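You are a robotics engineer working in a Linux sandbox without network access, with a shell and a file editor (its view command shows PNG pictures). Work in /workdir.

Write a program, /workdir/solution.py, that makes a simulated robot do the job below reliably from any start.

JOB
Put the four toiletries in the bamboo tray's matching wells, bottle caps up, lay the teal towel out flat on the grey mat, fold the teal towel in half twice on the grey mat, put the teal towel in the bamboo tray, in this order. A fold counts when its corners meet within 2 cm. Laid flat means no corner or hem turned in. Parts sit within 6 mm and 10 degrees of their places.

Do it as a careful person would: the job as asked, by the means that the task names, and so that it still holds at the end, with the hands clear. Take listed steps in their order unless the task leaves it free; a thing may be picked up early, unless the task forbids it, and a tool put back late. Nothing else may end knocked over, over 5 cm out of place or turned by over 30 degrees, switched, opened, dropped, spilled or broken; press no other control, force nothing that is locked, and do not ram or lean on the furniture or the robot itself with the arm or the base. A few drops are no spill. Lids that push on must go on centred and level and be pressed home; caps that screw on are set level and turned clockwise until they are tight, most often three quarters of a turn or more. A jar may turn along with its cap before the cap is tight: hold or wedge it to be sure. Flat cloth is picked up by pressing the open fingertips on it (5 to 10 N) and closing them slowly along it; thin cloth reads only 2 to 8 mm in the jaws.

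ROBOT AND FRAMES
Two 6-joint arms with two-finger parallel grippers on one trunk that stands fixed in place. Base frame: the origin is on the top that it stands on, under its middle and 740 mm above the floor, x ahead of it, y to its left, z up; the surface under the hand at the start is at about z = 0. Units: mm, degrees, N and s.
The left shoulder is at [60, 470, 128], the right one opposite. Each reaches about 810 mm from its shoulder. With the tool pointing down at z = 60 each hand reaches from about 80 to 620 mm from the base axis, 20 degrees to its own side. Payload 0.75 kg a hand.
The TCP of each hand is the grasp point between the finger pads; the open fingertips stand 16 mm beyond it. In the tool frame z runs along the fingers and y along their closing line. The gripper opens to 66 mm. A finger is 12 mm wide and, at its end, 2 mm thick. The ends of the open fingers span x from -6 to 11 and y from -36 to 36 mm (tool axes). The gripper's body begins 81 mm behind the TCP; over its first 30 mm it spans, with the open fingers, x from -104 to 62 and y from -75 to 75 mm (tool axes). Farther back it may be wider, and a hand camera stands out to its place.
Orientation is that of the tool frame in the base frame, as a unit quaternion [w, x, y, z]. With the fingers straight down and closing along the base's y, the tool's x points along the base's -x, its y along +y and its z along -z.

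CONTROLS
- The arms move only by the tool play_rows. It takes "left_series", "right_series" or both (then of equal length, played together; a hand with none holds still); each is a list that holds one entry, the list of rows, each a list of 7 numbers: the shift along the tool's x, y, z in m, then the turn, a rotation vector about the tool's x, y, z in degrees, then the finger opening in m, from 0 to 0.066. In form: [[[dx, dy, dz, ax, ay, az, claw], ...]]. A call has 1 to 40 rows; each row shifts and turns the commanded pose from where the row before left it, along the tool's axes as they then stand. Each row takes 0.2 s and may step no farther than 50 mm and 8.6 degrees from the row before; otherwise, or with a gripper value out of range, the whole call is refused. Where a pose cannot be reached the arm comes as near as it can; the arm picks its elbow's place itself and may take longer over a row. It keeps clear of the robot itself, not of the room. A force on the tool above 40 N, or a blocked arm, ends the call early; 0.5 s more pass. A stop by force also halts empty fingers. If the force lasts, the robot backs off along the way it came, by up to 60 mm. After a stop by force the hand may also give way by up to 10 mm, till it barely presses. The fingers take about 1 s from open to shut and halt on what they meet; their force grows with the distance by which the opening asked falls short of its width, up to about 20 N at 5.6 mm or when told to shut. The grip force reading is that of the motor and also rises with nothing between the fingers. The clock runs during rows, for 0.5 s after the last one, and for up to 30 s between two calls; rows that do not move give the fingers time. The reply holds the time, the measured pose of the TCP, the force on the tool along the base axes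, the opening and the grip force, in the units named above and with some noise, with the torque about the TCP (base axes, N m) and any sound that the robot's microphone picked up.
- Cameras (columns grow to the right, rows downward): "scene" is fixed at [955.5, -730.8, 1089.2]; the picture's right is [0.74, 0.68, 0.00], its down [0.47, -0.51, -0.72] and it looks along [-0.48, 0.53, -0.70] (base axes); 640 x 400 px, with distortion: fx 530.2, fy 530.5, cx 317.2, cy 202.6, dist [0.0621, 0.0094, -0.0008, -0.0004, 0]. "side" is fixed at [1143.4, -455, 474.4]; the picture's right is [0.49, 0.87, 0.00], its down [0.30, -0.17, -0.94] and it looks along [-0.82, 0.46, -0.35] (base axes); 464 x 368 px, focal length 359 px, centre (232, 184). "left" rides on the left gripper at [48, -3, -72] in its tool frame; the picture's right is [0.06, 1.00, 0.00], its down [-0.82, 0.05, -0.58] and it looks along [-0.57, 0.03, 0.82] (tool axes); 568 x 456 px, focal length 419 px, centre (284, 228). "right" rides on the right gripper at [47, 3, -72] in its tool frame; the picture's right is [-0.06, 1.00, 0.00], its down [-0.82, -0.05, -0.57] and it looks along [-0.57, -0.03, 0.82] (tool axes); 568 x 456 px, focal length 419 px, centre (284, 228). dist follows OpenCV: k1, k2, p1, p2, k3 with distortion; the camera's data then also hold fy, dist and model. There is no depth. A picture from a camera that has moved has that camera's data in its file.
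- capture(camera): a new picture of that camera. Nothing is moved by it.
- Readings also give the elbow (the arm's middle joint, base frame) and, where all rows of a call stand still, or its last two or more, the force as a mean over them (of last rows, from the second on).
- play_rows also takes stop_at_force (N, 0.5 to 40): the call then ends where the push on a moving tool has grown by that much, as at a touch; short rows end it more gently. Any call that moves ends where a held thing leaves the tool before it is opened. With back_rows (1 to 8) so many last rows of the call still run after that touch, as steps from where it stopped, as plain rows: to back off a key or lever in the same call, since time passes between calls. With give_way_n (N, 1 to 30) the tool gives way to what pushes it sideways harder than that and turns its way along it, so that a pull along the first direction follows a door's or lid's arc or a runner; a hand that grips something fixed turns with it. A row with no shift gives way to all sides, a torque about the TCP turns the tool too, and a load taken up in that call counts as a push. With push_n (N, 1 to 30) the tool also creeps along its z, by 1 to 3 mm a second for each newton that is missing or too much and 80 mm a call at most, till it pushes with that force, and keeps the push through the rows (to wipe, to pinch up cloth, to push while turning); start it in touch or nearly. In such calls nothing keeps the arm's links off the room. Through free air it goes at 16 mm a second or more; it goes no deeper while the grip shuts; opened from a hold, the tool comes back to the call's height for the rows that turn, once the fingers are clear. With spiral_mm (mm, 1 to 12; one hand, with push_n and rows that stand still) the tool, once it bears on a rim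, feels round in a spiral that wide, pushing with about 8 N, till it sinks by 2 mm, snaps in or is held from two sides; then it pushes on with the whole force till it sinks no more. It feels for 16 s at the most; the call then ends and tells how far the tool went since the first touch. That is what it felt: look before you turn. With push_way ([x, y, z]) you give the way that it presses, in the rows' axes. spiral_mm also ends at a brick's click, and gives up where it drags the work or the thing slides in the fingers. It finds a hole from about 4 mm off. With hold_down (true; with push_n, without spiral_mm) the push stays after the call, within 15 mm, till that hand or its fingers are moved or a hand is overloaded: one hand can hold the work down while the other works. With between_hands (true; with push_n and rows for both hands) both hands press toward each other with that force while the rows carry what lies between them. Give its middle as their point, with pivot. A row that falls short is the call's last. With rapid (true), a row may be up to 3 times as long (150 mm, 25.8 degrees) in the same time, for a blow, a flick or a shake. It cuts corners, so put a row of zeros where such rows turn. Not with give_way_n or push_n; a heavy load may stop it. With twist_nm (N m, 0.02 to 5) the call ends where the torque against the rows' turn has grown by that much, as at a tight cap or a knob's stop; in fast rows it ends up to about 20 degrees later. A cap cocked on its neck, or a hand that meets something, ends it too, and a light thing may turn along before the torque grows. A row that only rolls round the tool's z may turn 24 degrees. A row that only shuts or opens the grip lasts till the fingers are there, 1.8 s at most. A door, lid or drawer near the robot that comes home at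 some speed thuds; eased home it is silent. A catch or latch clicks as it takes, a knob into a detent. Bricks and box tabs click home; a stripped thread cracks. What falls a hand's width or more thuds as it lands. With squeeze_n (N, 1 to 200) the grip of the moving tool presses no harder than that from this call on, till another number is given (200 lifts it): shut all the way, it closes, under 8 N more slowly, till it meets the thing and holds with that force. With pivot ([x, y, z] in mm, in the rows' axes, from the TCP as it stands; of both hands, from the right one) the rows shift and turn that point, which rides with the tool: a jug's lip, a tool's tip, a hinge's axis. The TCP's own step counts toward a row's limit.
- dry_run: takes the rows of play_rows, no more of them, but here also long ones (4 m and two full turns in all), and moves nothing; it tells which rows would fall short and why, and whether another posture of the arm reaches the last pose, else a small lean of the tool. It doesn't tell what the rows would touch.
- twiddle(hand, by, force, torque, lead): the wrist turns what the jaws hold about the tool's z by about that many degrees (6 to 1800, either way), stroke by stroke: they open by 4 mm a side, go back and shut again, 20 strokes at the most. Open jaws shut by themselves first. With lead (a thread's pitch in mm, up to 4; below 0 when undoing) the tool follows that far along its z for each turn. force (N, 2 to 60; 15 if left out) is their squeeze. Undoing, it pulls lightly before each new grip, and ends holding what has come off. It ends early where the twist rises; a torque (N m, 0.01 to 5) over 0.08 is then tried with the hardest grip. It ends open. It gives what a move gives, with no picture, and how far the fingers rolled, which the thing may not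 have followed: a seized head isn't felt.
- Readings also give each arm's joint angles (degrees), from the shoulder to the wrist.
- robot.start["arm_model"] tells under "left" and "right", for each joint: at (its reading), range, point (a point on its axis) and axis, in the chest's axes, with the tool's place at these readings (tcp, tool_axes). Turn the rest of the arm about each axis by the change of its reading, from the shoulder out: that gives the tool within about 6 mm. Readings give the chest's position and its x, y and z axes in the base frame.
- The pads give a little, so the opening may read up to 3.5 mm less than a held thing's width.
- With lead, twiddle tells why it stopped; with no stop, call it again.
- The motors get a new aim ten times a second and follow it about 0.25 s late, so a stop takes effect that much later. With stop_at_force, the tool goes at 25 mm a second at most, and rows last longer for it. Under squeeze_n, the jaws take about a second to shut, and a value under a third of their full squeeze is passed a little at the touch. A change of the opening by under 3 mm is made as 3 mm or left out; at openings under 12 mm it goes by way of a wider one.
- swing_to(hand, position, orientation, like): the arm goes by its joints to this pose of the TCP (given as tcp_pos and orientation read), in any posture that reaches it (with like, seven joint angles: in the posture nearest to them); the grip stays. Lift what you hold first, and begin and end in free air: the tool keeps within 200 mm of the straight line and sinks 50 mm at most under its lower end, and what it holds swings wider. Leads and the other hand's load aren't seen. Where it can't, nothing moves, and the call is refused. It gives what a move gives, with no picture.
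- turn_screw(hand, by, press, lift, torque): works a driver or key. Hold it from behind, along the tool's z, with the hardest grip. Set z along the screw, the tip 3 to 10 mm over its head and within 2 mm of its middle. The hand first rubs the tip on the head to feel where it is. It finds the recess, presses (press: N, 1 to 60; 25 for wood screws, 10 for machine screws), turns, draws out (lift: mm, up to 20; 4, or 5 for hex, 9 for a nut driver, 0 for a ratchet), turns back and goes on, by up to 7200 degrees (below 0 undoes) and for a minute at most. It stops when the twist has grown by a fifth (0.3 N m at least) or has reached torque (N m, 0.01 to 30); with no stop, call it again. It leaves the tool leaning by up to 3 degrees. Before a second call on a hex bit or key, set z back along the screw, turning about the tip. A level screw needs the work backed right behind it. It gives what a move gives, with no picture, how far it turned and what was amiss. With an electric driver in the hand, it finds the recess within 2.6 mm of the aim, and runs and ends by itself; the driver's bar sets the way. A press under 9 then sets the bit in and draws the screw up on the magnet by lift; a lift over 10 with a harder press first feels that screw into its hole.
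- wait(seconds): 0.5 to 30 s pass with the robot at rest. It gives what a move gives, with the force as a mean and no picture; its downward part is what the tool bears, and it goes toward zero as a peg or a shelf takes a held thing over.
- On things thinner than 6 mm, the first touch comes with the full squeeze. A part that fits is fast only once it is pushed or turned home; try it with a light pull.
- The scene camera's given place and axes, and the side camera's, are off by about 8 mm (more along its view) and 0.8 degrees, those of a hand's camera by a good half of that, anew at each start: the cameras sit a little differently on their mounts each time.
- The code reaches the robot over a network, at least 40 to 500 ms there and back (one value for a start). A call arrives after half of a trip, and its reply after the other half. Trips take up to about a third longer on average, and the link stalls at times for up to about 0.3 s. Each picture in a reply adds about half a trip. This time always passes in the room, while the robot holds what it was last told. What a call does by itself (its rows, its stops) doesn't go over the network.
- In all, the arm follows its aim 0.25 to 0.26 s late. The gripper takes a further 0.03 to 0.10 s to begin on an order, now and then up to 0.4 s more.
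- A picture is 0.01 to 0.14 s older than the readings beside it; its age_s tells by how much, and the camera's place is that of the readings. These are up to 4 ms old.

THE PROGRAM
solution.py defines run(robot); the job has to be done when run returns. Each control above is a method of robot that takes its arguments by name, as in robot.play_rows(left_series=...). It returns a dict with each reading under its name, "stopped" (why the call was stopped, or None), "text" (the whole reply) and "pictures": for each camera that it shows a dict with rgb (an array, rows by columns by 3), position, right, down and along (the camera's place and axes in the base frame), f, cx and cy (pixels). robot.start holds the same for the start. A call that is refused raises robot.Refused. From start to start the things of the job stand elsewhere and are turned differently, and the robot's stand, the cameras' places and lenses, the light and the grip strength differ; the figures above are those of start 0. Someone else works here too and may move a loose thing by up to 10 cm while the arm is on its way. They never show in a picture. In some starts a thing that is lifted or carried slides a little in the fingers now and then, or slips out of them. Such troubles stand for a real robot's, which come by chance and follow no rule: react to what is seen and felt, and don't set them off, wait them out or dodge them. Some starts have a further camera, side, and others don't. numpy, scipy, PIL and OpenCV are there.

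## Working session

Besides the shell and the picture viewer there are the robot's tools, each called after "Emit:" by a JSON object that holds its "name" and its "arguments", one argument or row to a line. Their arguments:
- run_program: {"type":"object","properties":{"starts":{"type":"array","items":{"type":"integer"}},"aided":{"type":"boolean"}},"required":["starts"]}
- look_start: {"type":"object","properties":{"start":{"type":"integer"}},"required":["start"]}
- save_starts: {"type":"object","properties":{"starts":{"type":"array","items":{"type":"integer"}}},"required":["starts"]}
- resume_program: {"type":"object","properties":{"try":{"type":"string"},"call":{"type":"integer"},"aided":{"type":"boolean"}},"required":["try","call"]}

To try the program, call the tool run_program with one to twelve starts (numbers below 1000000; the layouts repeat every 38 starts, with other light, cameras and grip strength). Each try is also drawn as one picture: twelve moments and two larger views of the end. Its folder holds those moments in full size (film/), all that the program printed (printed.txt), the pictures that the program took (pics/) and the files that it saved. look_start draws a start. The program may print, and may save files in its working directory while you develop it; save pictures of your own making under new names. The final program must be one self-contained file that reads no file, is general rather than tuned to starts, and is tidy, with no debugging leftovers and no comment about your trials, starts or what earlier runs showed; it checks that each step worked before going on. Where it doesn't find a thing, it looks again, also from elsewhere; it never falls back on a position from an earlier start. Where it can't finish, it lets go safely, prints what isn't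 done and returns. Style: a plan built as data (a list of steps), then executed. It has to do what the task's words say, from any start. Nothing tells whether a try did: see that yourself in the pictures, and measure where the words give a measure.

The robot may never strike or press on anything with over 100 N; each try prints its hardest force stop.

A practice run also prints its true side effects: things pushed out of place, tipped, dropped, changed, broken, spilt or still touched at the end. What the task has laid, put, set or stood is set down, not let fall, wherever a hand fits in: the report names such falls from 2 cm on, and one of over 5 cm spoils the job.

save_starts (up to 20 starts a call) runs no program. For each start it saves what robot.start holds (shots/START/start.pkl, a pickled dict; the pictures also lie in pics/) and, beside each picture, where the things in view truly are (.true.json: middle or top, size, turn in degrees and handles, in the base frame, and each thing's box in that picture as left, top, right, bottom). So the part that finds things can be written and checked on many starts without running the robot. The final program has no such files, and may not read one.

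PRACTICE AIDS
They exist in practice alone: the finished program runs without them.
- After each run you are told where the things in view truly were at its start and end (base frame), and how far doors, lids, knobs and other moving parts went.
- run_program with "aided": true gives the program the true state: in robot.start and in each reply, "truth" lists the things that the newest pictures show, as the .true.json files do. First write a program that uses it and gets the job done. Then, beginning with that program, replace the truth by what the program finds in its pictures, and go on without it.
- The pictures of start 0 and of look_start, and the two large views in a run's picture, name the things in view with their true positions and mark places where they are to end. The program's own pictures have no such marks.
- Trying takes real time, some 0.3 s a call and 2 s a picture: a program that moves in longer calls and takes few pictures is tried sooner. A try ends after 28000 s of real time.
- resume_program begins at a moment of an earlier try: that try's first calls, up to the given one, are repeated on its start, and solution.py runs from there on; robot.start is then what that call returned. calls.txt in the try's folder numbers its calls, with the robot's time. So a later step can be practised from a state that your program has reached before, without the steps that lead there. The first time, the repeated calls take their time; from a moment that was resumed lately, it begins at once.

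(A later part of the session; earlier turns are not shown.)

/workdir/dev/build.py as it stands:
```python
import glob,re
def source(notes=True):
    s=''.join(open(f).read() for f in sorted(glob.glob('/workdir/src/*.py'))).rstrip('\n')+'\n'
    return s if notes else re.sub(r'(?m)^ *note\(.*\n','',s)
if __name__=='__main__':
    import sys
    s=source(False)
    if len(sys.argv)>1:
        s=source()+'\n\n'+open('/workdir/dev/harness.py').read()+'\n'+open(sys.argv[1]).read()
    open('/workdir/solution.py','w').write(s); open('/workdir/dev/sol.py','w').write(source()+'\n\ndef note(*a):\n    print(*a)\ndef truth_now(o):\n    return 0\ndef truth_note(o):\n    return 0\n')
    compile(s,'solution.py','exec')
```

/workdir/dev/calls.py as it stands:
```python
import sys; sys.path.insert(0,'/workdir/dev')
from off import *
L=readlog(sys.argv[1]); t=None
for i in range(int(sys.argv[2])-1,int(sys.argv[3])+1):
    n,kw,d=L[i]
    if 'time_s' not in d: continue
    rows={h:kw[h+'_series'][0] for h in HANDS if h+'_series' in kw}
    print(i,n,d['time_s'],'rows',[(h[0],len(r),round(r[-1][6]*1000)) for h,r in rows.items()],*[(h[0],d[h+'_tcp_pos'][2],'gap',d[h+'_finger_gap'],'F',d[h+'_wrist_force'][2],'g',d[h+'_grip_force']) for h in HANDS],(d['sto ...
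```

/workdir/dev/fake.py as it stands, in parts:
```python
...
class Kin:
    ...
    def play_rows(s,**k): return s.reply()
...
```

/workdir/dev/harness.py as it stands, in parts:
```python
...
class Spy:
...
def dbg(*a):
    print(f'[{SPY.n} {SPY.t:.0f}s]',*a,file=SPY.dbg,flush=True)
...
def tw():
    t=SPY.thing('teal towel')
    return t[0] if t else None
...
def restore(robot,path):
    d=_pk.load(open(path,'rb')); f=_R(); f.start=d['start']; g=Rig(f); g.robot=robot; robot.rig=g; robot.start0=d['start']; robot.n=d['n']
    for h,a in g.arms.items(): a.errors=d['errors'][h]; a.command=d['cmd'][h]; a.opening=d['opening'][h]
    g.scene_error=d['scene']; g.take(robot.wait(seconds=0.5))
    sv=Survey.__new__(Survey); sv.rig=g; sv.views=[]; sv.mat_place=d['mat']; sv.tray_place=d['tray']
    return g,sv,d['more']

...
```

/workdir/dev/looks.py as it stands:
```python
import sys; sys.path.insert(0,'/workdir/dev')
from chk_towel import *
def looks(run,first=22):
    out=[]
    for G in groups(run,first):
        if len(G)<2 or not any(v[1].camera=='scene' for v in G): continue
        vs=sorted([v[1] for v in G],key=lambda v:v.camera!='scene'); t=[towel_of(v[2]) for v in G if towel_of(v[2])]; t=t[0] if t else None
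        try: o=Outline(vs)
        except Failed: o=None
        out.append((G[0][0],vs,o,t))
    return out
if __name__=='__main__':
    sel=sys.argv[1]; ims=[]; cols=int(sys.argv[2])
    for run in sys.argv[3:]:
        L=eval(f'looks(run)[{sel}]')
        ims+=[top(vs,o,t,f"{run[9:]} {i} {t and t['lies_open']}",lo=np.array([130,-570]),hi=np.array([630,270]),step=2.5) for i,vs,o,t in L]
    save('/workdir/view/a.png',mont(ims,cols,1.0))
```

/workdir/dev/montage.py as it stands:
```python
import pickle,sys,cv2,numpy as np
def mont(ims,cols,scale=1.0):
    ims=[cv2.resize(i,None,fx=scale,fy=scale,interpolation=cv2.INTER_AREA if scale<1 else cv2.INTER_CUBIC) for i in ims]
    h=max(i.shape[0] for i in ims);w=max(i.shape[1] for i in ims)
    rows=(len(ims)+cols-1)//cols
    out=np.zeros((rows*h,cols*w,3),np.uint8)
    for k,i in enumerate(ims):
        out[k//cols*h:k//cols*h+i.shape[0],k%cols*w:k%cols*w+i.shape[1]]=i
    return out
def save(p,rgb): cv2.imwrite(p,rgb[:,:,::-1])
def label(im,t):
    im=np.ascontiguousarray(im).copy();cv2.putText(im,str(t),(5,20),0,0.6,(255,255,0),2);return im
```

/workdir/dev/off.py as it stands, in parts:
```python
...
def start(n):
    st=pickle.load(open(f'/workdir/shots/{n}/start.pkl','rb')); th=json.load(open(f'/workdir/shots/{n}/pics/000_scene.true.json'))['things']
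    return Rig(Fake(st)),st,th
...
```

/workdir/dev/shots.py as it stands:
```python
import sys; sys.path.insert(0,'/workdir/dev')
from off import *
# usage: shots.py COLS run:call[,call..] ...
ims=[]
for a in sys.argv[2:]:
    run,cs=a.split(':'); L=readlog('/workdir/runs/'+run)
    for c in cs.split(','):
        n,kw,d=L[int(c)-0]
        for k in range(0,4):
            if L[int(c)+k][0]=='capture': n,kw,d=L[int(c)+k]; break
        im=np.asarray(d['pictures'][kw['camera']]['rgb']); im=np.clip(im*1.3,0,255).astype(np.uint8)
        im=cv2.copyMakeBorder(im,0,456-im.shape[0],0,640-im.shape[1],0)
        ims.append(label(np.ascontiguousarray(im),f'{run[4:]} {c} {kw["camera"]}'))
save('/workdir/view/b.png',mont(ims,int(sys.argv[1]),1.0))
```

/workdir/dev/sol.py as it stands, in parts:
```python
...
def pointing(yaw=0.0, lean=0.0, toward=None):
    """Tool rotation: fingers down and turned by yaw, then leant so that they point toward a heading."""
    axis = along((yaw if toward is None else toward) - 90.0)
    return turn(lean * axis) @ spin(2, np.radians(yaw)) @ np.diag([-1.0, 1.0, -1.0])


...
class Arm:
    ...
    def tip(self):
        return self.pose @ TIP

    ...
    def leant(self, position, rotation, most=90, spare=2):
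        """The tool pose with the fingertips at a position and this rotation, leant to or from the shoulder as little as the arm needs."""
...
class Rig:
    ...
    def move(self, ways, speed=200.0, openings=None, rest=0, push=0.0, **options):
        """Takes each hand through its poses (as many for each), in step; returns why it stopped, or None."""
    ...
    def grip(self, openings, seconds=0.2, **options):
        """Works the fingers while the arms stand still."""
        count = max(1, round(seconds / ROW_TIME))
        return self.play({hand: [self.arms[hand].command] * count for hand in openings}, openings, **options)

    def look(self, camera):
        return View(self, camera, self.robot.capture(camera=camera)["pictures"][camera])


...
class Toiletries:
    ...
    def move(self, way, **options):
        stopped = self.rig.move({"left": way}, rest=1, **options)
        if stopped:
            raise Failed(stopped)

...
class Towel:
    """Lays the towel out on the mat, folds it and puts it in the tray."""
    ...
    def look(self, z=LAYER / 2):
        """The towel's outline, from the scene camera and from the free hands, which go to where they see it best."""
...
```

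View /workdir/view/a.png

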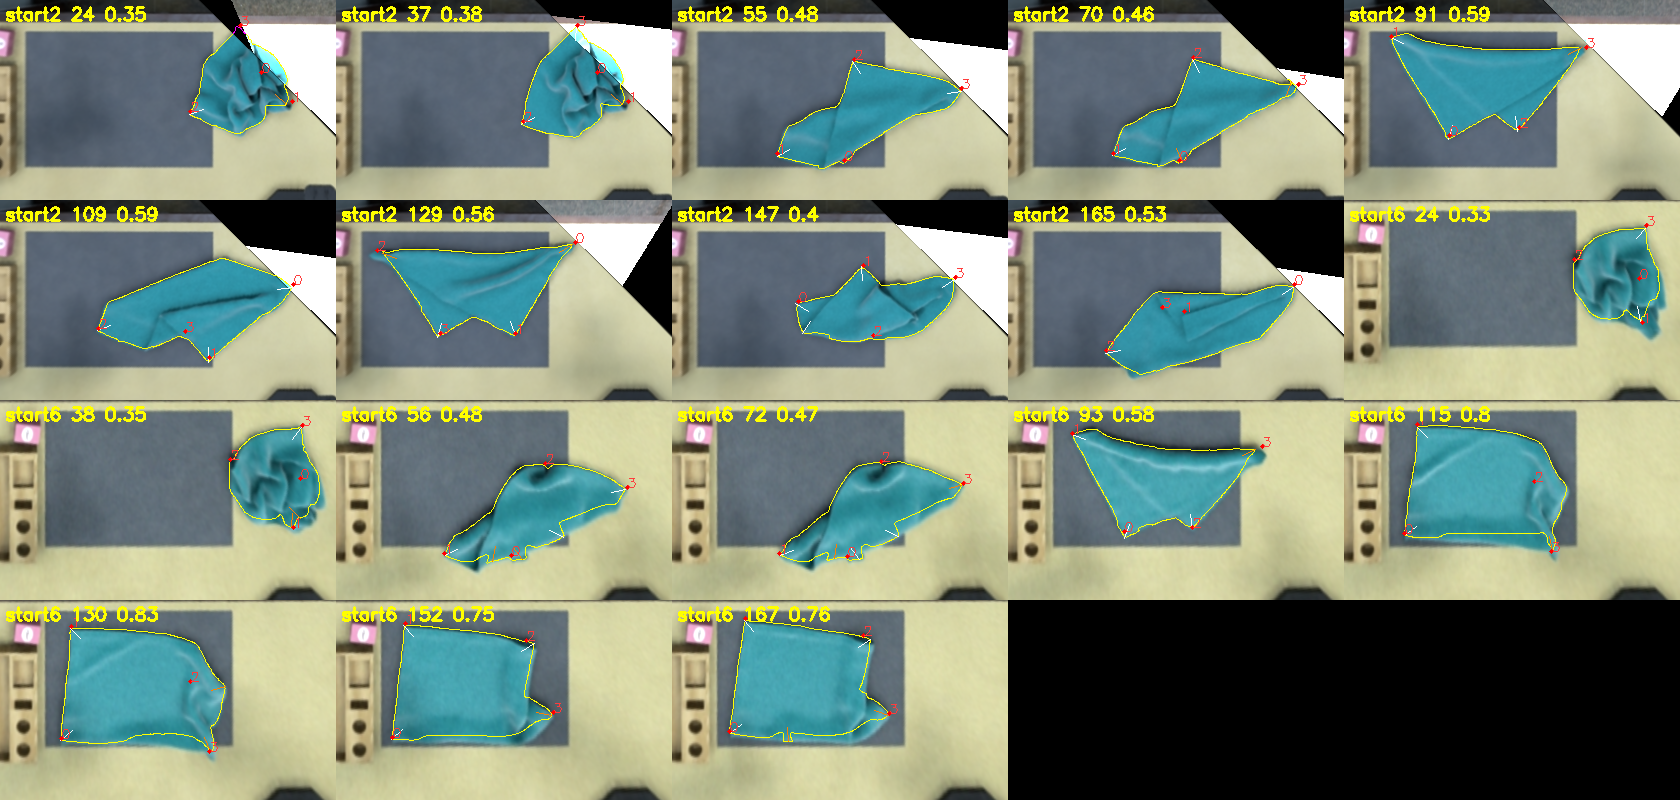

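```bash
cd /workdir && grep -E "look|edge|MOVE" runs/029_start2/dbg.txt | cut -c1-250 | sed -n 8,24p; python3 dev/looks.py '1:' 5 runs/029_start13 runs/029_start15 runs/029_start11 > /dev/null
```

```text
[72 135s] MOVE diagonal
[93 179s] look open 0.59 top 28.0 own [[289, 5, 6], [537, 149, 6], [309, -169, 4], [510, -338, 25]] seen [(510, -324, 60), (536, 153, 78), (280, 7, 87), (301, -165, 95)]
[93 179s] edge [535.8 152.8] [ 300.6 -165.4] [78, 95] [0, 1] -1 0.27
[93 179s] edge [280.3   7.3] [ 510.1 -324.1] [87, 60] [1, 0] -1 0.64
[93 179s] MOVE draw
[111 217s] look open 0.59 top 33.0 own [[417, -464, 3], [234, -256, 7], [307, 23, 3], [299, -196, 3]] seen [(223, -251, 86), (301, 26, 92), (409, -462, 92)]
[111 217s] MOVE diagonal
[131 258s] look open 0.56 top 32.0 own [[523, -331, 15], [294, -179, 7], [502, 166, 27], [295, 8, 6]] seen [(516, -321, 32), (496, 151, 62), (285, 15, 89), (289, -179, 96)]
[131 258s] edge [495.8 151.5] [ 289.3 -179.4] [62, 96] [0, 1] -1 0.65
[131 258s] edge [285.2  14.7] [ 516.4 -321.4] [89, 32] [1, 0] -1 0.44
[131 258s] MOVE draw
[149 295s] look open 0.4 top 56.0 own [[374, -47, 4], [466, -209, 6], [289, -235, 3], [436, -441, 4]] seen [(463, -206, 90), (430, -438, 92), (370, -41, 93), (294, -58, 101)]
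[149 295s] edge [369.8 -40.9] [ 430.3 -438.1] [93, 92] [1, 1] 1 0.71
[149 295s] edge [293.9 -57.6] [ 430.3 -438.1] [101, 92] [1, 0] 1 0.38
[149 295s] MOVE draw
[167 338s] look open 0.53 top 31.0 own [[417, -448, 3], [351, -173, 18], [252, 22, 6], [359, -117, 3]] seen [(413, -448, 79), (246, 25, 93)]
```

View /workdir/view/a.png

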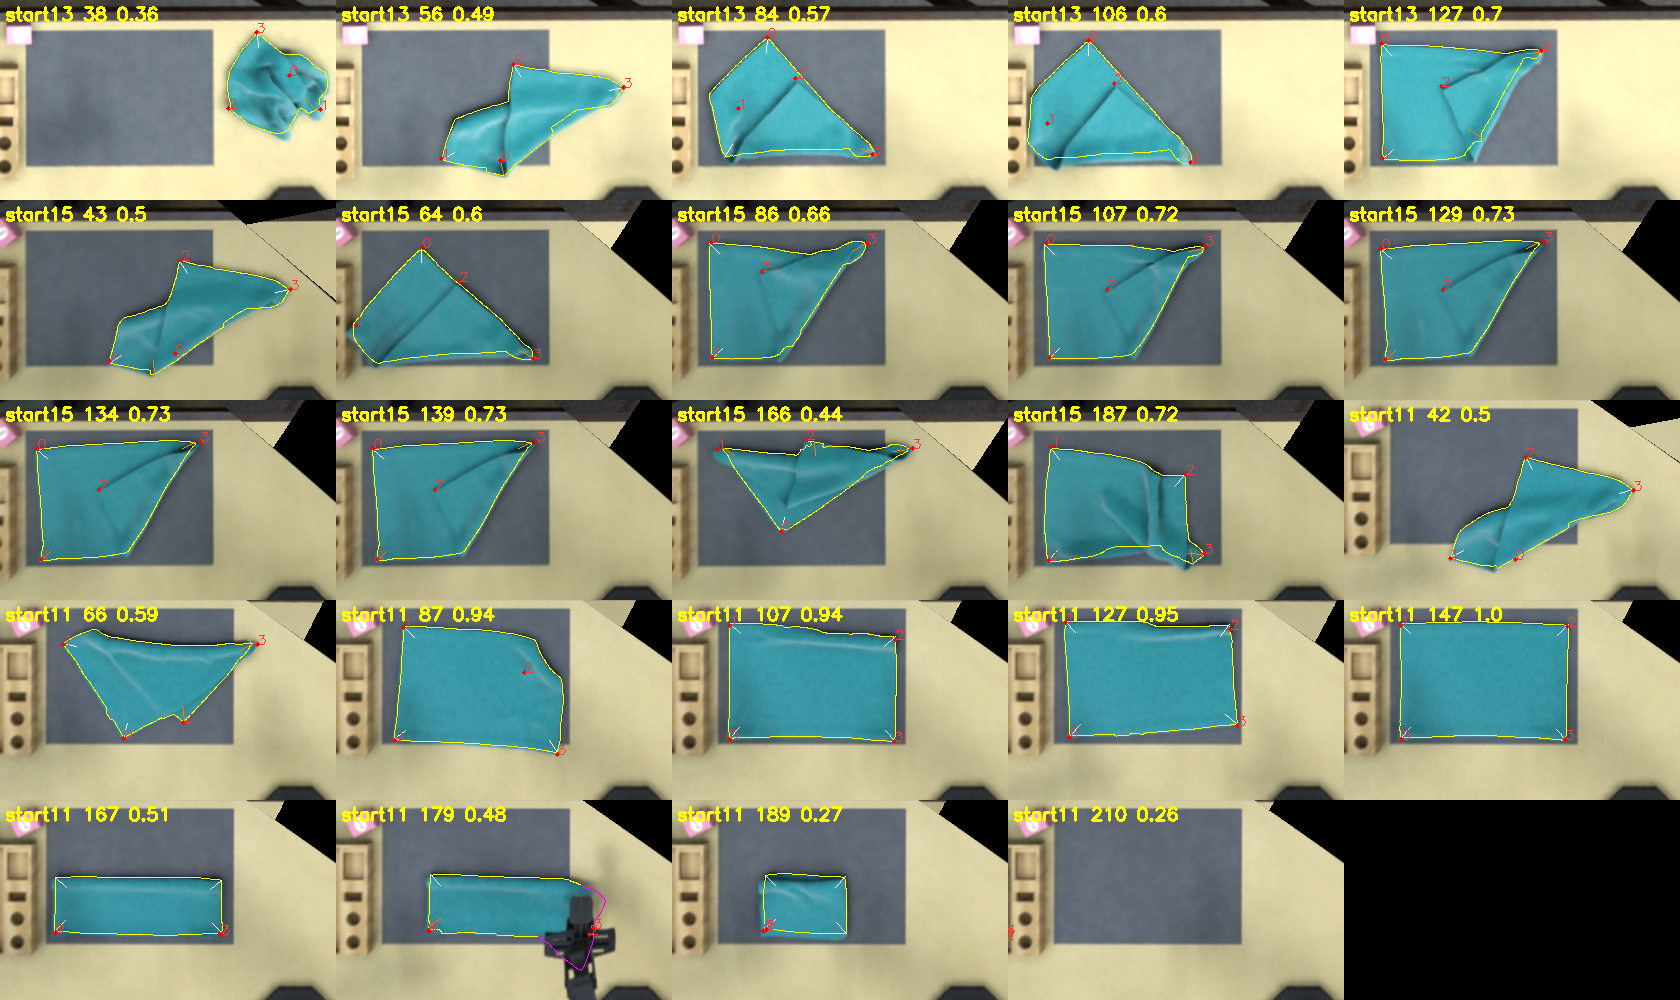

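```bash
cd /workdir && cat > dev/pinchstat.py <<'E'
import sys,glob,pickle,numpy as np
def readlog(d):
    out=[]
    with open(d+'/log.pkl','rb') as f:
        while True:
            try: out.append(pickle.load(f))
            except EOFError: return out
rows=[]
for run in sys.argv[1:]:
    try: L=readlog(run)
    except Exception: continue
    for i,(n,kw,d) in enumerate(L):
        if n!='play_rows' or i<22: continue
        for h in ('left','right'):
            s=kw.get(h+'_series')
            if s and len(s[0])==1 and s[0][0][6]==0 and len(kw)==1:
                j=i-1
                while 'time_s' not in L[j][2]: j-=1
                p=L[j][2]; dt=d['time_s']-p['time_s']
                # outcome: next call that lifts
                out=[]
                for k in range(i+1,min(i+14,len(L))):
                    if L[k][0]=='play_rows' and L[k][1].get(h+'_series'):
                        r=np.array(L[k][1][h+'_series'][0])
                        if r[-1,6]>0: break
                        out.append((L[k][2][h+'_finger_gap'],L[k][2][h+'_grip_force']))
                rows.append((run[5:],i,h[0],round(dt,1),p[h+'_finger_gap'],p[h+'_grip_force'],d[h+'_finger_gap'],d[h+'_grip_force'],d[h+'_wrist_force'][2],out))
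slow=[r for r in rows if r[3]>3]
fast=[r for r in rows if r[3]<=3]
lost=lambda r: bool(r[-1]) and r[-1][-1][0]<2
print(len(rows),'slow',len(slow),'lost',sum(map(lost,slow)),'fast',len(fast),'lost',sum(map(lost,fast)))
for r in slow: print(*r[:-1],r[-1][:1],r[-1][-1:], 'LOST' if lost(r) else '')
print()
for r in fast:
    if lost(r) or r[7]<15: print(*r[:-1],r[-1][:1],r[-1][-1:], 'LOST' if lost(r) else '')
E
python3 dev/pinchstat.py runs/029_start* runs/028_start* | cut -c1-150 | head -120
```

```text
234 slow 45 lost 6 fast 189 lost 2
029_start10 122 l 5.6 9.6 5.6 7.5 17.1 11.7 [(7.5, 16.7)] [(7.0, 15.5)] 
029_start10 164 l 5.5 10.7 5.1 6.1 16.0 11.3 [(4.1, 33.1)] [(4.1, 33.0)] 
029_start10 166 r 3.2 12.5 0.0 6.1 18.2 13.7 [(4.1, 33.2)] [(3.8, 33.1)] 
029_start11 73 l 5.9 11.5 2.8 5.9 15.0 12.2 [(4.1, 32.6)] [(3.7, 33.1)] 
029_start11 75 r 5.8 12.9 6.4 7.4 12.8 13.9 [(7.0, 12.0)] [(5.9, 8.4)] 
029_start11 136 r 5.9 10.7 3.7 6.7 15.6 13.6 [(4.1, 33.4)] [(3.7, 32.3)] 
029_start11 154 l 5.8 11.8 0.3 6.3 16.4 13.9 [(4.1, 32.9)] [(4.1, 33.0)] 
029_start13 91 l 5.6 10.9 2.7 3.7 9.3 14.6 [(3.4, 8.8)] [(3.2, 8.5)] 
029_start13 115 r 5.7 9.7 1.1 6.1 6.9 -0.1 [(6.1, 6.9)] [(4.1, 30.1)] 
029_start13 139 r 5.7 12.1 0.0 4.1 5.8 0.8 [(3.6, 4.5)] [(0.0, 23.8)] LOST
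029_start14 31 r 5.7 12.2 0.0 5.1 9.3 14.0 [(4.8, 7.3)] [(4.5, 6.3)] 
029_start14 67 l 5.7 10.6 4.4 6.1 15.8 12.2 [(3.8, 33.3)] [(3.8, 33.2)] 
029_start14 92 l 5.7 11.5 5.0 6.1 16.6 11.6 [(5.1, 32.7)] [(4.8, 33.0)] 
029_start15 74 r 5.7 11.9 1.4 7.0 14.4 4.7 [(6.8, 14.5)] [(6.3, 12.5)] 
029_start15 93 l 5.6 11.9 0.1 8.1 11.9 12.7 [(5.8, 5.3)] [(5.6, 4.6)] 
029_start15 118 l 5.6 12.4 2.5 0.0 4.2 8.6 [(0.0, 0.0)] [(0.0, 0.0)] LOST
029_start17 56 l 5.5 10.7 1.4 3.6 7.1 8.5 [(3.4, 6.4)] [(3.1, 6.5)] 
029_start17 79 l 5.6 12.5 0.1 4.7 10.5 12.6 [(4.7, 9.2)] [(4.7, 9.3)] 
029_start2 44 r 3.3 12.2 0.1 4.5 33.2 13.6 [(4.3, 33.3)] [(4.2, 33.6)] 
029_start2 62 l 5.7 12.0 0.1 4.3 9.7 15.1 [(0.0, 26.1)] [(0.0, 26.1)] LOST
029_start2 80 r 5.6 12.2 1.4 6.6 13.6 11.9 [(4.2, 33.3)] [(3.5, 33.3)] 
029_start2 154 r 5.7 12.3 0.1 5.3 9.4 13.4 [(4.8, 6.8)] [(2.1, 32.6)] 
029_start24 76 r 5.6 10.5 5.4 6.1 16.6 15.1 [(5.1, 32.9)] [(5.1, 33.1)] 
029_start24 140 r 5.6 12.2 1.1 7.8 16.4 3.3 [(7.8, 15.6)] [(7.1, 15.0)] 
029_start28 78 r 5.5 10.9 5.6 7.0 15.4 10.1 [(5.0, 9.6)] [(4.8, 8.9)] 
029_start3 69 l 5.8 12.5 1.2 6.7 13.1 10.7 [(3.8, 33.1)] [(3.8, 32.5)] 
029_start6 66 r 5.6 12.7 0.1 3.9 8.2 12.3 [(0.0, 24.9)] [(0.0, 24.9)] LOST
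029_start6 124 r 5.5 12.5 1.4 4.2 4.0 14.1 [(0.0, 25.0)] [(0.0, 25.0)] LOST
029_start6 137 l 5.5 12.5 5.6 7.8 15.3 10.6 [(5.5, 7.0)] [(5.2, 6.6)] 
029_start9 139 r 5.7 9.6 5.0 6.7 13.4 15.3 [(4.2, 25.3)] [(3.8, 25.6)] 
028_start10 117 l 5.6 12.5 0.3 6.4 11.4 11.0 [(4.1, 33.0)] [(4.1, 33.6)] 
028_start13 52 l 5.7 12.2 0.2 6.6 12.3 1.4 [(6.6, 12.7)] [(6.1, 11.5)] 
028_start13 78 l 6.2 10.9 6.4 4.9 30.0 3.3 [(4.4, 30.0)] [(4.4, 30.4)] 
028_start13 104 r 5.7 12.1 0.1 4.8 7.2 -0.1 [(4.6, 7.9)] [(4.2, 6.2)] 
028_start15 48 l 5.6 13.0 1.9 4.0 8.9 16.8 [(3.4, 7.8)] [(3.4, 7.5)] 
028_start15 71 l 5.7 12.1 0.1 2.3 3.7 10.8 [(1.1, 0.1)] [(1.1, 0.1)] LOST
028_start15 89 r 5.7 12.1 1.0 6.3 12.3 -0.5 [(6.3, 12.3)] [(4.9, 27.8)] 
028_start17 139 l 5.6 10.9 1.4 6.5 15.4 15.5 [(4.7, 9.2)] [(4.7, 8.6)] 
028_start2 110 r 5.7 11.1 6.4 7.1 16.9 10.0 [(6.4, 14.9)] [(5.0, 33.3)] 
028_start24 76 r 5.6 9.9 3.8 7.1 14.9 16.3 [(5.1, 8.6)] [(4.8, 8.0)] 
028_start24 99 r 5.6 10.5 3.5 6.8 18.0 13.3 [(3.7, 33.4)] [(3.7, 33.3)] 
028_start28 50 r 5.6 12.0 5.8 6.7 14.6 16.4 [(2.5, 29.6)] [(2.5, 30.1)] 
028_start28 73 r 5.6 9.5 8.9 6.2 15.5 11.2 [(3.9, 30.4)] [(3.9, 29.7)] 
028_start3 48 l 5.8 12.2 0.2 6.1 11.9 12.3 [(3.8, 33.1)] [(3.8, 33.6)] 
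028_start9 115 r 5.7 13.1 0.7 6.4 13.1 2.3 [(6.4, 13.1)] [(6.4, 12.5)] 

029_start15 95 r 1.6 13.0 5.8 4.7 8.3 15.4 [(4.9, 8.3)] [(4.7, 8.9)] 
029_start17 99 r 1.0 12.7 1.1 0.0 25.6 14.4 [(0.0, 25.5)] [(0.0, 25.5)] LOST
029_start2 31 r 1.5 11.8 0.0 0.0 25.5 14.5 [(0.0, 26.1)] [(0.0, 26.1)] LOST
```

```bash
cd /workdir && ls runs/029_start24/film runs/029_start24/pics | head -40; awk '/KEPT twice/{f=1} f' runs/029_start24/dbg.txt | cut -c1-200; python3 dev/calls.py runs/029_start24 158 178 | cut -c1-200; for s in 9 10 3 11 14 28; do awk '/KEPT twice/{f=1} f' runs/029_start$s/dbg.txt | grep -E "pinch|pressed|shut|gaps" | cut -c1-200; done
```

```text
runs/029_start24/film:
00_0s.png
01_29s.png
02_64s.png
03_82s.png
04_103s.png
05_144s.png
06_160s.png
07_217s.png
08_240s.png
09_272s.png
10_320s.png
11_324s.png

runs/029_start24/pics:
000_left.json
000_left.png
000_right.json
000_right.png
000_scene.json
000_scene.png
000_side.json
000_side.png
002_left.json
002_left.png
003_right.json
003_right.png
006_left.json
006_left.png
007_right.json
007_right.png
009_left.json
009_left.png
010_right.json
010_right.png
013_left.json
013_left.png
014_right.json
014_right.png
016_left.json
[157 278s] KEPT twice.pkl call 157
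[157 278s] MOVE packed
[157 278s] pinch left [363.  26.   4.] [ 0.  -0.2 -1. ] 0
[160 289s] pressed [0.4 0.6 1.2]
[160 289s] shut left 61.2 14.4
[161 291s] STOP stopped in row 3 (left hand): the held thing left the tool; the commanded pose is now the measured one
[164 294s] shut left 36.4 6.7
[165 296s] STOP stopped in row 2 (left hand): the held thing left the tool; the commanded pose is now the measured one
[166 296s] STOP stopped in row 2 (left hand): the held thing left the tool; the commanded pose is now the measured one
[168 298s] shut left 16.3 6.1
[169 300s] STOP stopped in row 1 (left hand): the held thing left the tool; the commanded pose is now the measured one
[169 300s] shut left 11.9 2.2
[171 302s] gaps 8.8
[175 316s] held [[305, 302, 9], [307, 288, 9], [292, 286, 55], [313, 286, 77]]
[182 324s] look open 0.25 top 43.0 own [[306, 300, 9], [319, 268, 9], [292, 273, 11], [291, 281, 22]] seen [(294, 419, 85), (490, 277, 91), (491, 420, 92), (293, 279, 102)]
[182 324s] QUAD [[294, 274], [491, 276], [491, 420], [295, 418]] sides [143.9 196.7 143.9 195.9] ang [92, 88, 92, 89] stray 11.2 pairs [35, 30, 24, 27, 31, 8]
[182 324s] KEPT packed.pkl call 182
158 play_rows 286.1 rows [('l', 30, 60), ('r', 30, 66)] ('l', 55.4, 'gap', 60.9, 'F', 3.8, 'g', 0.1) ('r', 233.4, 'gap', 64.3, 'F', 2.8, 'g', 0.2) 
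159 play_rows 287.3 rows [('l', 3, 60)] ('l', 28.9, 'gap', 60.9, 'F', 4.0, 'g', 0.1) ('r', 233.3, 'gap', 64.3, 'F', 1.9, 'g', 0.1) 
160 play_rows 288.7 rows [('l', 4, 60)] ('l', 16.9, 'gap', 61.2, 'F', 14.4, 'g', 0.4) ('r', 233.1, 'gap', 64.3, 'F', 2.8, 'g', 0.2) 
161 play_rows 291.0 rows [('l', 6, 12)] ('l', 19.3, 'gap', 36.0, 'F', 3.8, 'g', 0.0) ('r', 232.7, 'gap', 64.3, 'F', 1.2, 'g', 0.0) stopped in row 3 (left hand): the held t
162 play_rows 291.9 rows [('l', 2, 36)] ('l', 19.5, 'gap', 36.0, 'F', 3.0, 'g', 0.1) ('r', 232.6, 'gap', 64.3, 'F', 0.3, 'g', 0.0) 
163 play_rows 292.9 rows [('l', 2, 36)] ('l', 19.7, 'gap', 36.0, 'F', 6.0, 'g', 0.1) ('r', 232.6, 'gap', 64.3, 'F', 1.1, 'g', 0.0) 
164 play_rows 293.9 rows [('l', 2, 36)] ('l', 19.6, 'gap', 36.4, 'F', 6.7, 'g', 1.0) ('r', 232.6, 'gap', 64.3, 'F', 1.2, 'g', 0.0) 
165 play_rows 295.5 rows [('l', 3, 12)] ('l', 21.0, 'gap', 17.3, 'F', 2.8, 'g', 11.9) ('r', 232.6, 'gap', 64.3, 'F', -0.2, 'g', 0.1) stopped in row 2 (left hand): the held t
166 play_rows 296.3 rows [('l', 2, 17)] ('l', 24.4, 'gap', 16.3, 'F', -2.4, 'g', 9.4) ('r', 232.5, 'gap', 64.3, 'F', 0.3, 'g', 0.1) stopped in row 2 (left hand): the held t
167 play_rows 297.3 rows [('l', 2, 17)] ('l', 24.5, 'gap', 16.3, 'F', 4.8, 'g', 9.7) ('r', 232.5, 'gap', 64.3, 'F', -0.2, 'g', 0.0) 
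168 play_rows 298.3 rows [('l', 2, 17)] ('l', 23.1, 'gap', 16.3, 'F', 6.1, 'g', 9.8) ('r', 232.5, 'gap', 64.3, 'F', -0.1, 'g', 0.0) 
169 play_rows 299.7 rows [('l', 1, 12)] ('l', 23.1, 'gap', 11.9, 'F', 2.2, 'g', 29.4) ('r', 232.5, 'gap', 64.3, 'F', 0.1, 'g', 0.1) stopped in row 1 (left hand): the held t
170 play_rows 300.5 rows [('l', 1, 0)] ('l', 23.4, 'gap', 11.6, 'F', 2.7, 'g', 28.3) ('r', 232.5, 'gap', 64.3, 'F', 0.5, 'g', 0.2) 
171 play_rows 302.2 rows [('l', 3, 0)] ('l', 46.9, 'gap', 8.8, 'F', -6.2, 'g', 32.1) ('r', 232.5, 'gap', 64.3, 'F', -0.3, 'g', 0.1) 
172 play_rows 310.4 rows [('l', 38, 0)] ('l', 235.3, 'gap', 8.5, 'F', 4.4, 'g', 31.2) ('r', 232.4, 'gap', 64.3, 'F', -0.6, 'g', 0.2) 
173 wait 311.5 rows [] ('l', 235.4, 'gap', 8.5, 'F', 5.2, 'g', 31.0) ('r', 232.4, 'gap', 64.3, 'F', 0.3, 'g', 0.0) 
174 play_rows 316.5 rows [('l', 22, 0)] ('l', 47.6, 'gap', 8.5, 'F', -1.2, 'g', 31.2) ('r', 232.3, 'gap', 64.3, 'F', 0.2, 'g', 0.0) 
176 play_rows 318.0 rows [('l', 2, 50)] ('l', 47.3, 'gap', 50.7, 'F', -0.3, 'g', 0.1) ('r', 232.3, 'gap', 64.3, 'F', 1.0, 'g', 0.0) 
177 play_rows 320.0 rows [('l', 7, 50)] ('l', 123.6, 'gap', 50.7, 'F', -7.7, 'g', 0.0) ('r', 232.3, 'gap', 64.3, 'F', 0.1, 'g', 0.0) 
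[195 386s] pinch left [315.  19.   4.] [-0.  -0.2 -1. ] 180
[198 393s] pressed [ 0.3 -0.4  1.5]
[198 393s] shut left 60.2 12.4
[201 400s] gaps 9.6
[201 375s] pinch left [326.  17.   4.] [-0.  -0.2 -1. ] 0
[204 385s] pressed [-0.1  1.7  0.8]
[204 385s] shut left 61.5 12.8
[207 391s] gaps 9.3
[160 305s] pinch left [316.  14.   4.] [-0.  -0.2 -1. ] 0
[163 316s] pressed [1.2 1.  1.5]
[163 316s] shut left 59.8 17.1
[166 322s] gaps 13.4
[191 402s] pinch left [371.  13.   4.] [-0.  -0.2 -1. ] 0
[194 414s] pressed [0.5 0.4 1.6]
[194 414s] shut left 60.3 13.8
[198 420s] shut left 28.1 6.4
[201 425s] gaps 12.2
[154 303s] pinch left [301.  12.   4.] [ 0.  -0.2 -1. ] 0
[157 314s] pressed [0.4 0.  1.3]
[157 314s] shut left 60.2 16.3
[160 320s] gaps 11.5
[134 234s] pinch left [325.  11.   4.] [-0.  -0.2 -1. ] 180
[137 241s] pressed [0.6 0.3 1.3]
[137 241s] shut left 59.6 11.8
[140 246s] gaps 11.5
```

```bash
cd /workdir && python3 dev/shots.py 3 029_start24:156,175,181 029_start9:194,206,212 029_start3:159,171,177
```

```text
(no output)
```

View /workdir/view/b.png

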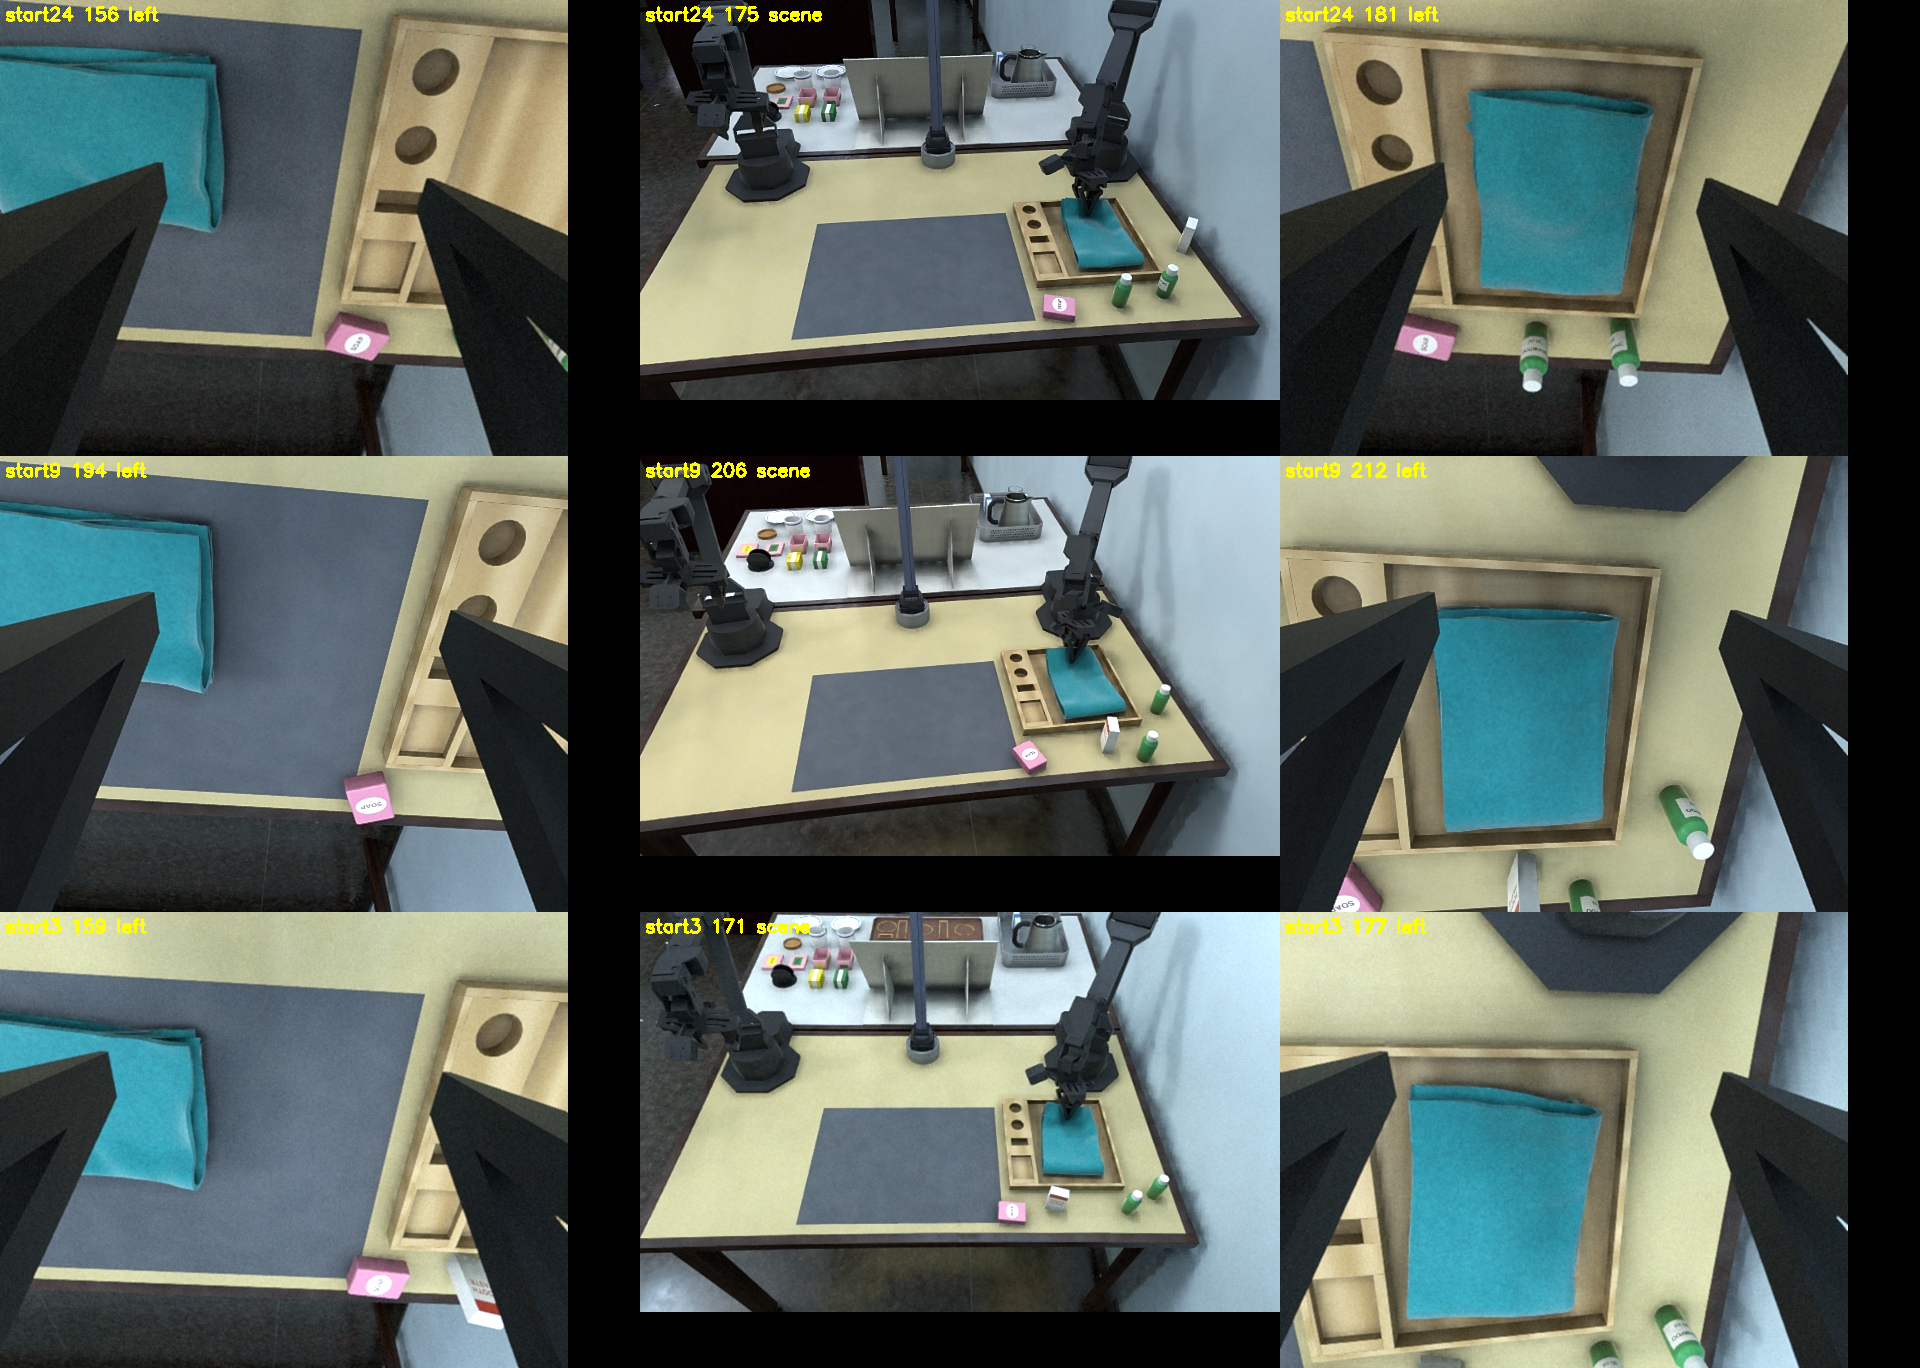

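```bash
cd /workdir && cat > dev/zoomheld.py <<'E'
import sys; sys.path.insert(0,'/workdir/dev')
from off import *
ims=[]
for a in sys.argv[2:]:
    run,cs=a.split(':'); L=readlog('/workdir/runs/'+run)
    for c in cs.split(','):
        for k in range(0,4):
            if L[int(c)+k][0]=='capture': n,kw,d=L[int(c)+k]; break
        im=np.asarray(d['pictures'][kw['camera']]['rgb']).astype(float)
        m=((im[...,1]-im[...,0])>0.35*im[...,1])&(im[...,2]>0.85*im[...,1])&(im[...,1]>35)
        lab,n=ndimage.label(m); big=lab==np.argmax(np.bincount(lab[m])); ys,xs=np.nonzero(big)
        r=max(np.ptp(xs),np.ptp(ys))//2+20; cx,cy=(xs.min()+xs.max())//2,(ys.min()+ys.max())//2
        crop=cv2.getRectSubPix(np.clip(im*1.5,0,255).astype(np.uint8),(int(2*r),int(2*r)),(float(cx),float(cy)))
        ims.append(label(cv2.resize(crop,(400,400),interpolation=cv2.INTER_CUBIC),f'{run[4:]} {c}'))
save('/workdir/view/b.png',mont(ims,int(sys.argv[1]),1.0))
E
python3 dev/zoomheld.py 4 029_start24:175 029_start9:206 029_start3:171 029_start10:212 029_start11:205 029_start14:165 029_start28:145 029_start24:181
```

```text
(no output)
```

View /workdir/view/b.png

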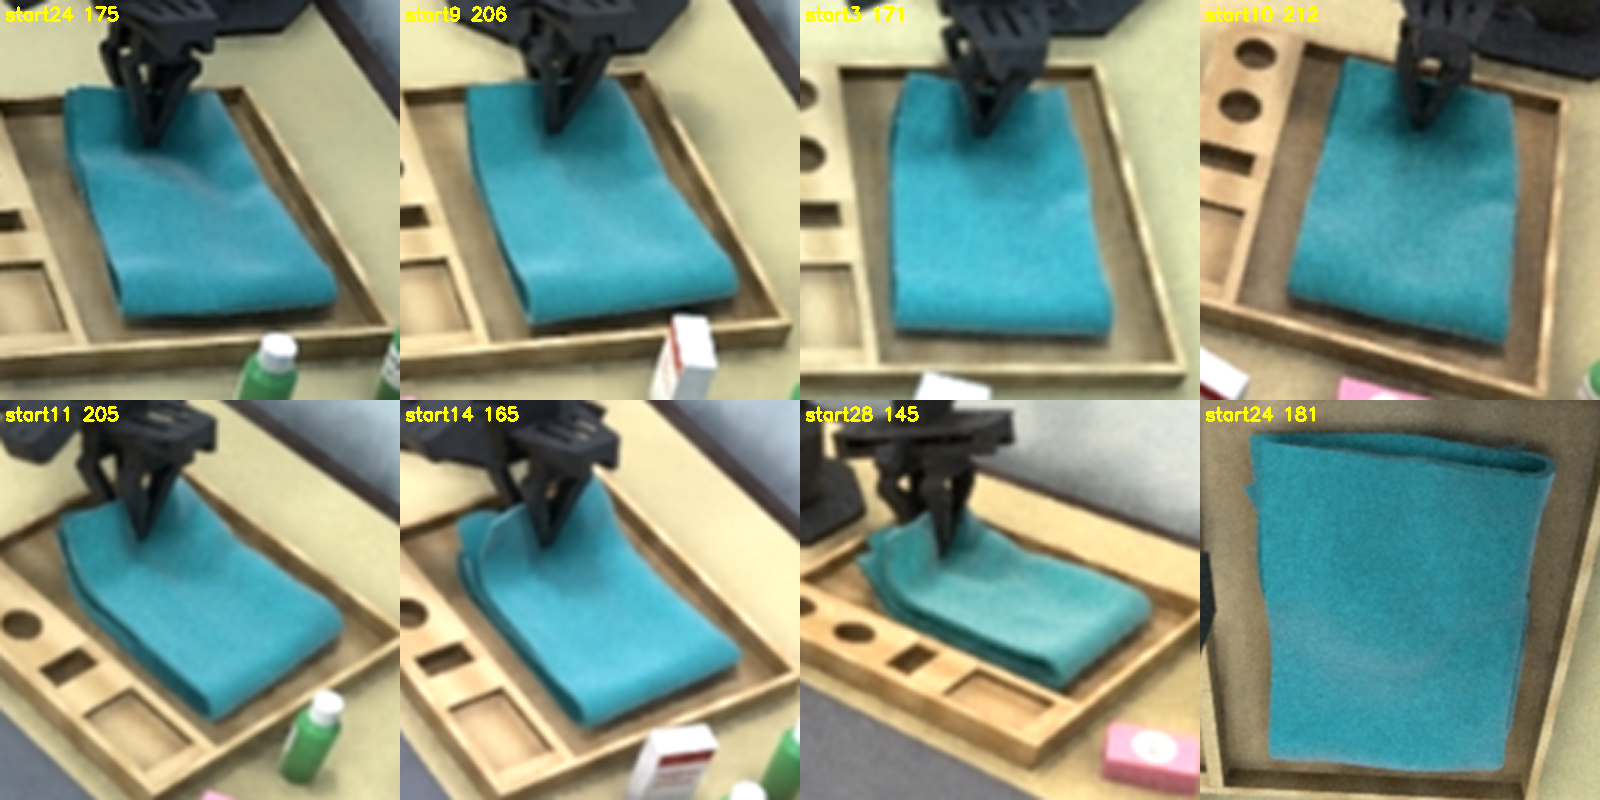

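```bash
cd /workdir && sed -n 1,60p dev/off.py; cat > dev/exp_r1.py <<'E'
def run(robot):
    robot=Spy(robot); t=robot.start['time_s']
    def show(tag,h):
        r=SPY.last; dbg(tag,r[h+'_tcp_pos'],'gap',r[h+'_finger_gap'],'g',r[h+'_grip_force'],'F',r[h+'_wrist_force'][2])
    def rows(h,gaps,**kw):
        robot.play_rows(**{h+'_series':[[[0,0,0,0,0,0,g/1000] for g in gaps]]},**kw); show(f'{gaps} {kw}',h)
    try:
        if t<130:
            rows('right',[0]); rows('right',[0]); rows('right',[0,0,0]); rows('right',[0],squeeze_n=200); rows('right',[0],squeeze_n=30); rows('right',[12]); rows('right',[0])
            robot.play_rows(right_series=[[[0,0,-0.012,0,0,0,0]]*3]); show('lift','right')
            return
        g,sv,_=restore(robot,'/workdir/runs/029_start17/cal.pkl'); T=Towel(g,sv); H=T.hands; a=g.arms['left']; a.opening=66; g.arms['right'].opening=66
        def state(tag):
            g.look('scene'); g.look('left'); dbg(tag,a.tip[:3,3],'top',tw()['top_z'],np.array(tw()['own_corners']).astype(int).tolist())
            return tw()['top_z']<100
        def go(p,speed=150,R=pointing()): return g.move({'left':a.leant(p,R)},speed=speed,rest=1)
        state('begin')
        g.grip({'left':0}); g.grip({'left':66})
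        if state('shut-open'): return
        go([330,0,200]); go([330,0,30]); g.move({'left':a.leant([330,0,0],pointing())},speed=40,push=5,rest=1); go([330,60,2],60); go([330,60,250])
        if state('rubbed +y'): return
        go([330,0,30]); g.move({'left':a.leant([330,0,0],pointing())},speed=40,push=5,rest=1); go([330,-60,2],60); go([330,0,250])
        if state('rubbed -y'): return
        robot.play_rows(left_series=[[[0,0,s*0.05,0,0,0,0.066] for s in (1,-1,1,-1,1,-1,0)]],rapid=True)
        if state('shaken'): return
    except Exception: dbg(_tb.format_exc())
E
python3 dev/build.py dev/exp_r1.py; sed -n '60,70p;88,94p' runs/029_start6/calls.txt | cut -c1-150
```

```text
import sys,pickle,json,glob;sys.path.insert(0,'/workdir/dev')
import sol
from sol import *
from montage import mont,save,label
np.set_printoptions(precision=2,suppress=True,linewidth=200)
class Fake:
    def __init__(s,st): s.start=st
def start(n):
    st=pickle.load(open(f'/workdir/shots/{n}/start.pkl','rb')); th=json.load(open(f'/workdir/shots/{n}/pics/000_scene.true.json'))['things']
    return Rig(Fake(st)),st,th
def truth_of(th):
    m=[t for t in th if t['name']=='grey mat'][0]['top']; t=[t for t in th if 'tray' in t['name'] and 'centre' in t][0]['centre']
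    return np.array(m),at_height(t,0)
def readlog(d):
    out=[]
    with open(d+'/log.pkl','rb') as f:
        while True:
            try: out.append(pickle.load(f))
            except EOFError: return out
KN={'boxed soap':'SOAP','toothpaste carton':'CARTON','little shampoo bottle':'BOTTLE'}
def views_of(run,first=0,cams=('left','right','scene')):
    """(call, View, truth, reply) for each capture; every View has its own rig."""
    L=readlog(run if '/' in run else '/workdir/runs/'+run); out=[]; st0=L[0][2]
    if not all(h in st0.get('pictures',{}) for h in HANDS):
        n0=run.split('start')[-1]; first_run=sorted(glob.glob(f'/workdir/runs/*_start{n0}/log.pkl'))
        st0=next(s for s in (pickle.load(open(f,'rb'))[2] for f in first_run) if all(h in s.get('pictures',{}) for h in HANDS))
    for i,(n,kw,d) in enumerate(L):
        if 'left_orientation' in d: last=d
        if n=='capture' and i>=first and kw['camera'] in cams:
            g=Rig(Fake(st0)); g.take(last)
            if 'state' in d:
                for h in HANDS: g.arms[h].errors=d['state']['errors'][h]
                g.scene_error=d['state']['scene']
            out.append((i,View(g,kw['camera'],d['pictures'][kw['camera']]),d.get('truth'),d))
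    return out
def things_of(truth):
    return [(Thing(getattr(sol,KN[t['name']]),flat_pose(*t['centre'][:2],t['yaw']+90)),t) for t in truth or [] if t['name'] in KN and 'centre' in t]
60 99.0 s play_rows
61 100.9 s play_rows
62 103.5 s play_rows
63 104.9 s play_rows
64 106.0 s play_rows
65 108.6 s play_rows
66 114.2 s play_rows
67 115.8 s play_rows
68 117.6 s play_rows
69 119.7 s play_rows
70 119.8 s capture
88 156.2 s play_rows
89 158.4 s play_rows
90 160.6 s play_rows
91 160.7 s capture
92 164.7 s play_rows
93 164.8 s capture
94 164.9 s capture
```

Emit:
{"name": "resume_program", "arguments": {
  "try": "029_start6",
  "call": 65,
  "aided": true
}}

```text
start 6: the program ran to its end; ended at 126 s after 8 calls; force stops 0; side effects: wg towel is still touched; picture: runs/030_start6/film.png
truly, at the start (base frame, mm): boxed soap middle [567.0, 199.0, 11.0], turned 173.0 degrees; toothpaste carton middle [596.0, 340.0, 38.0], turned -178.0 degrees; little shampoo bottle middle [415.0, 507.0, 39.0], turned 162.0 degrees; little shampoo bottle middle [596.0, 483.0, 39.0], turned -140.0 degrees; teal towel middle [431.0, -429.0, 20.0], its own corners [[432.0, -471.0, 3.0], [323.0, -478.0, 17.0], [480.0, -307.0, 3.0], [565.0, -487.0, 3.0]], 33% lying open; grey mat top [435.0, -80.0, 0.0], turned 90.0 degrees; bamboo tray top [388.0, 341.0, 6.0], turned 90.0 degrees; bamboo tray middle [388.0, 310.0, 12.0], turned 90.0 degrees
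truly, at the end (base frame, mm): boxed soap middle [567.0, 199.0, 11.0], turned 173.0 degrees; toothpaste carton middle [596.0, 340.0, 38.0], turned -178.0 degrees; little shampoo bottle middle [415.0, 507.0, 39.0], turned 162.0 degrees; little shampoo bottle middle [596.0, 483.0, 39.0], turned -140.0 degrees; teal towel middle [348.0, -220.0, 13.0], its own corners [[238.0, -171.0, 9.0], [250.0, -2.0, 8.0], [476.0, -256.0, 4.0], [408.0, -464.0, 4.0]], 45% lying open; grey mat top [435.0, -80.0, 0.0], turned 90.0 degrees; bamboo tray top [388.0, 341.0, 6.0], turned 90.0 degrees; bamboo tray middle [388.0, 310.0, 12.0], turned 90.0 degrees; tea service leaflet middle [-176.0, -40.0, 133.0], turned -90.0 degrees
```

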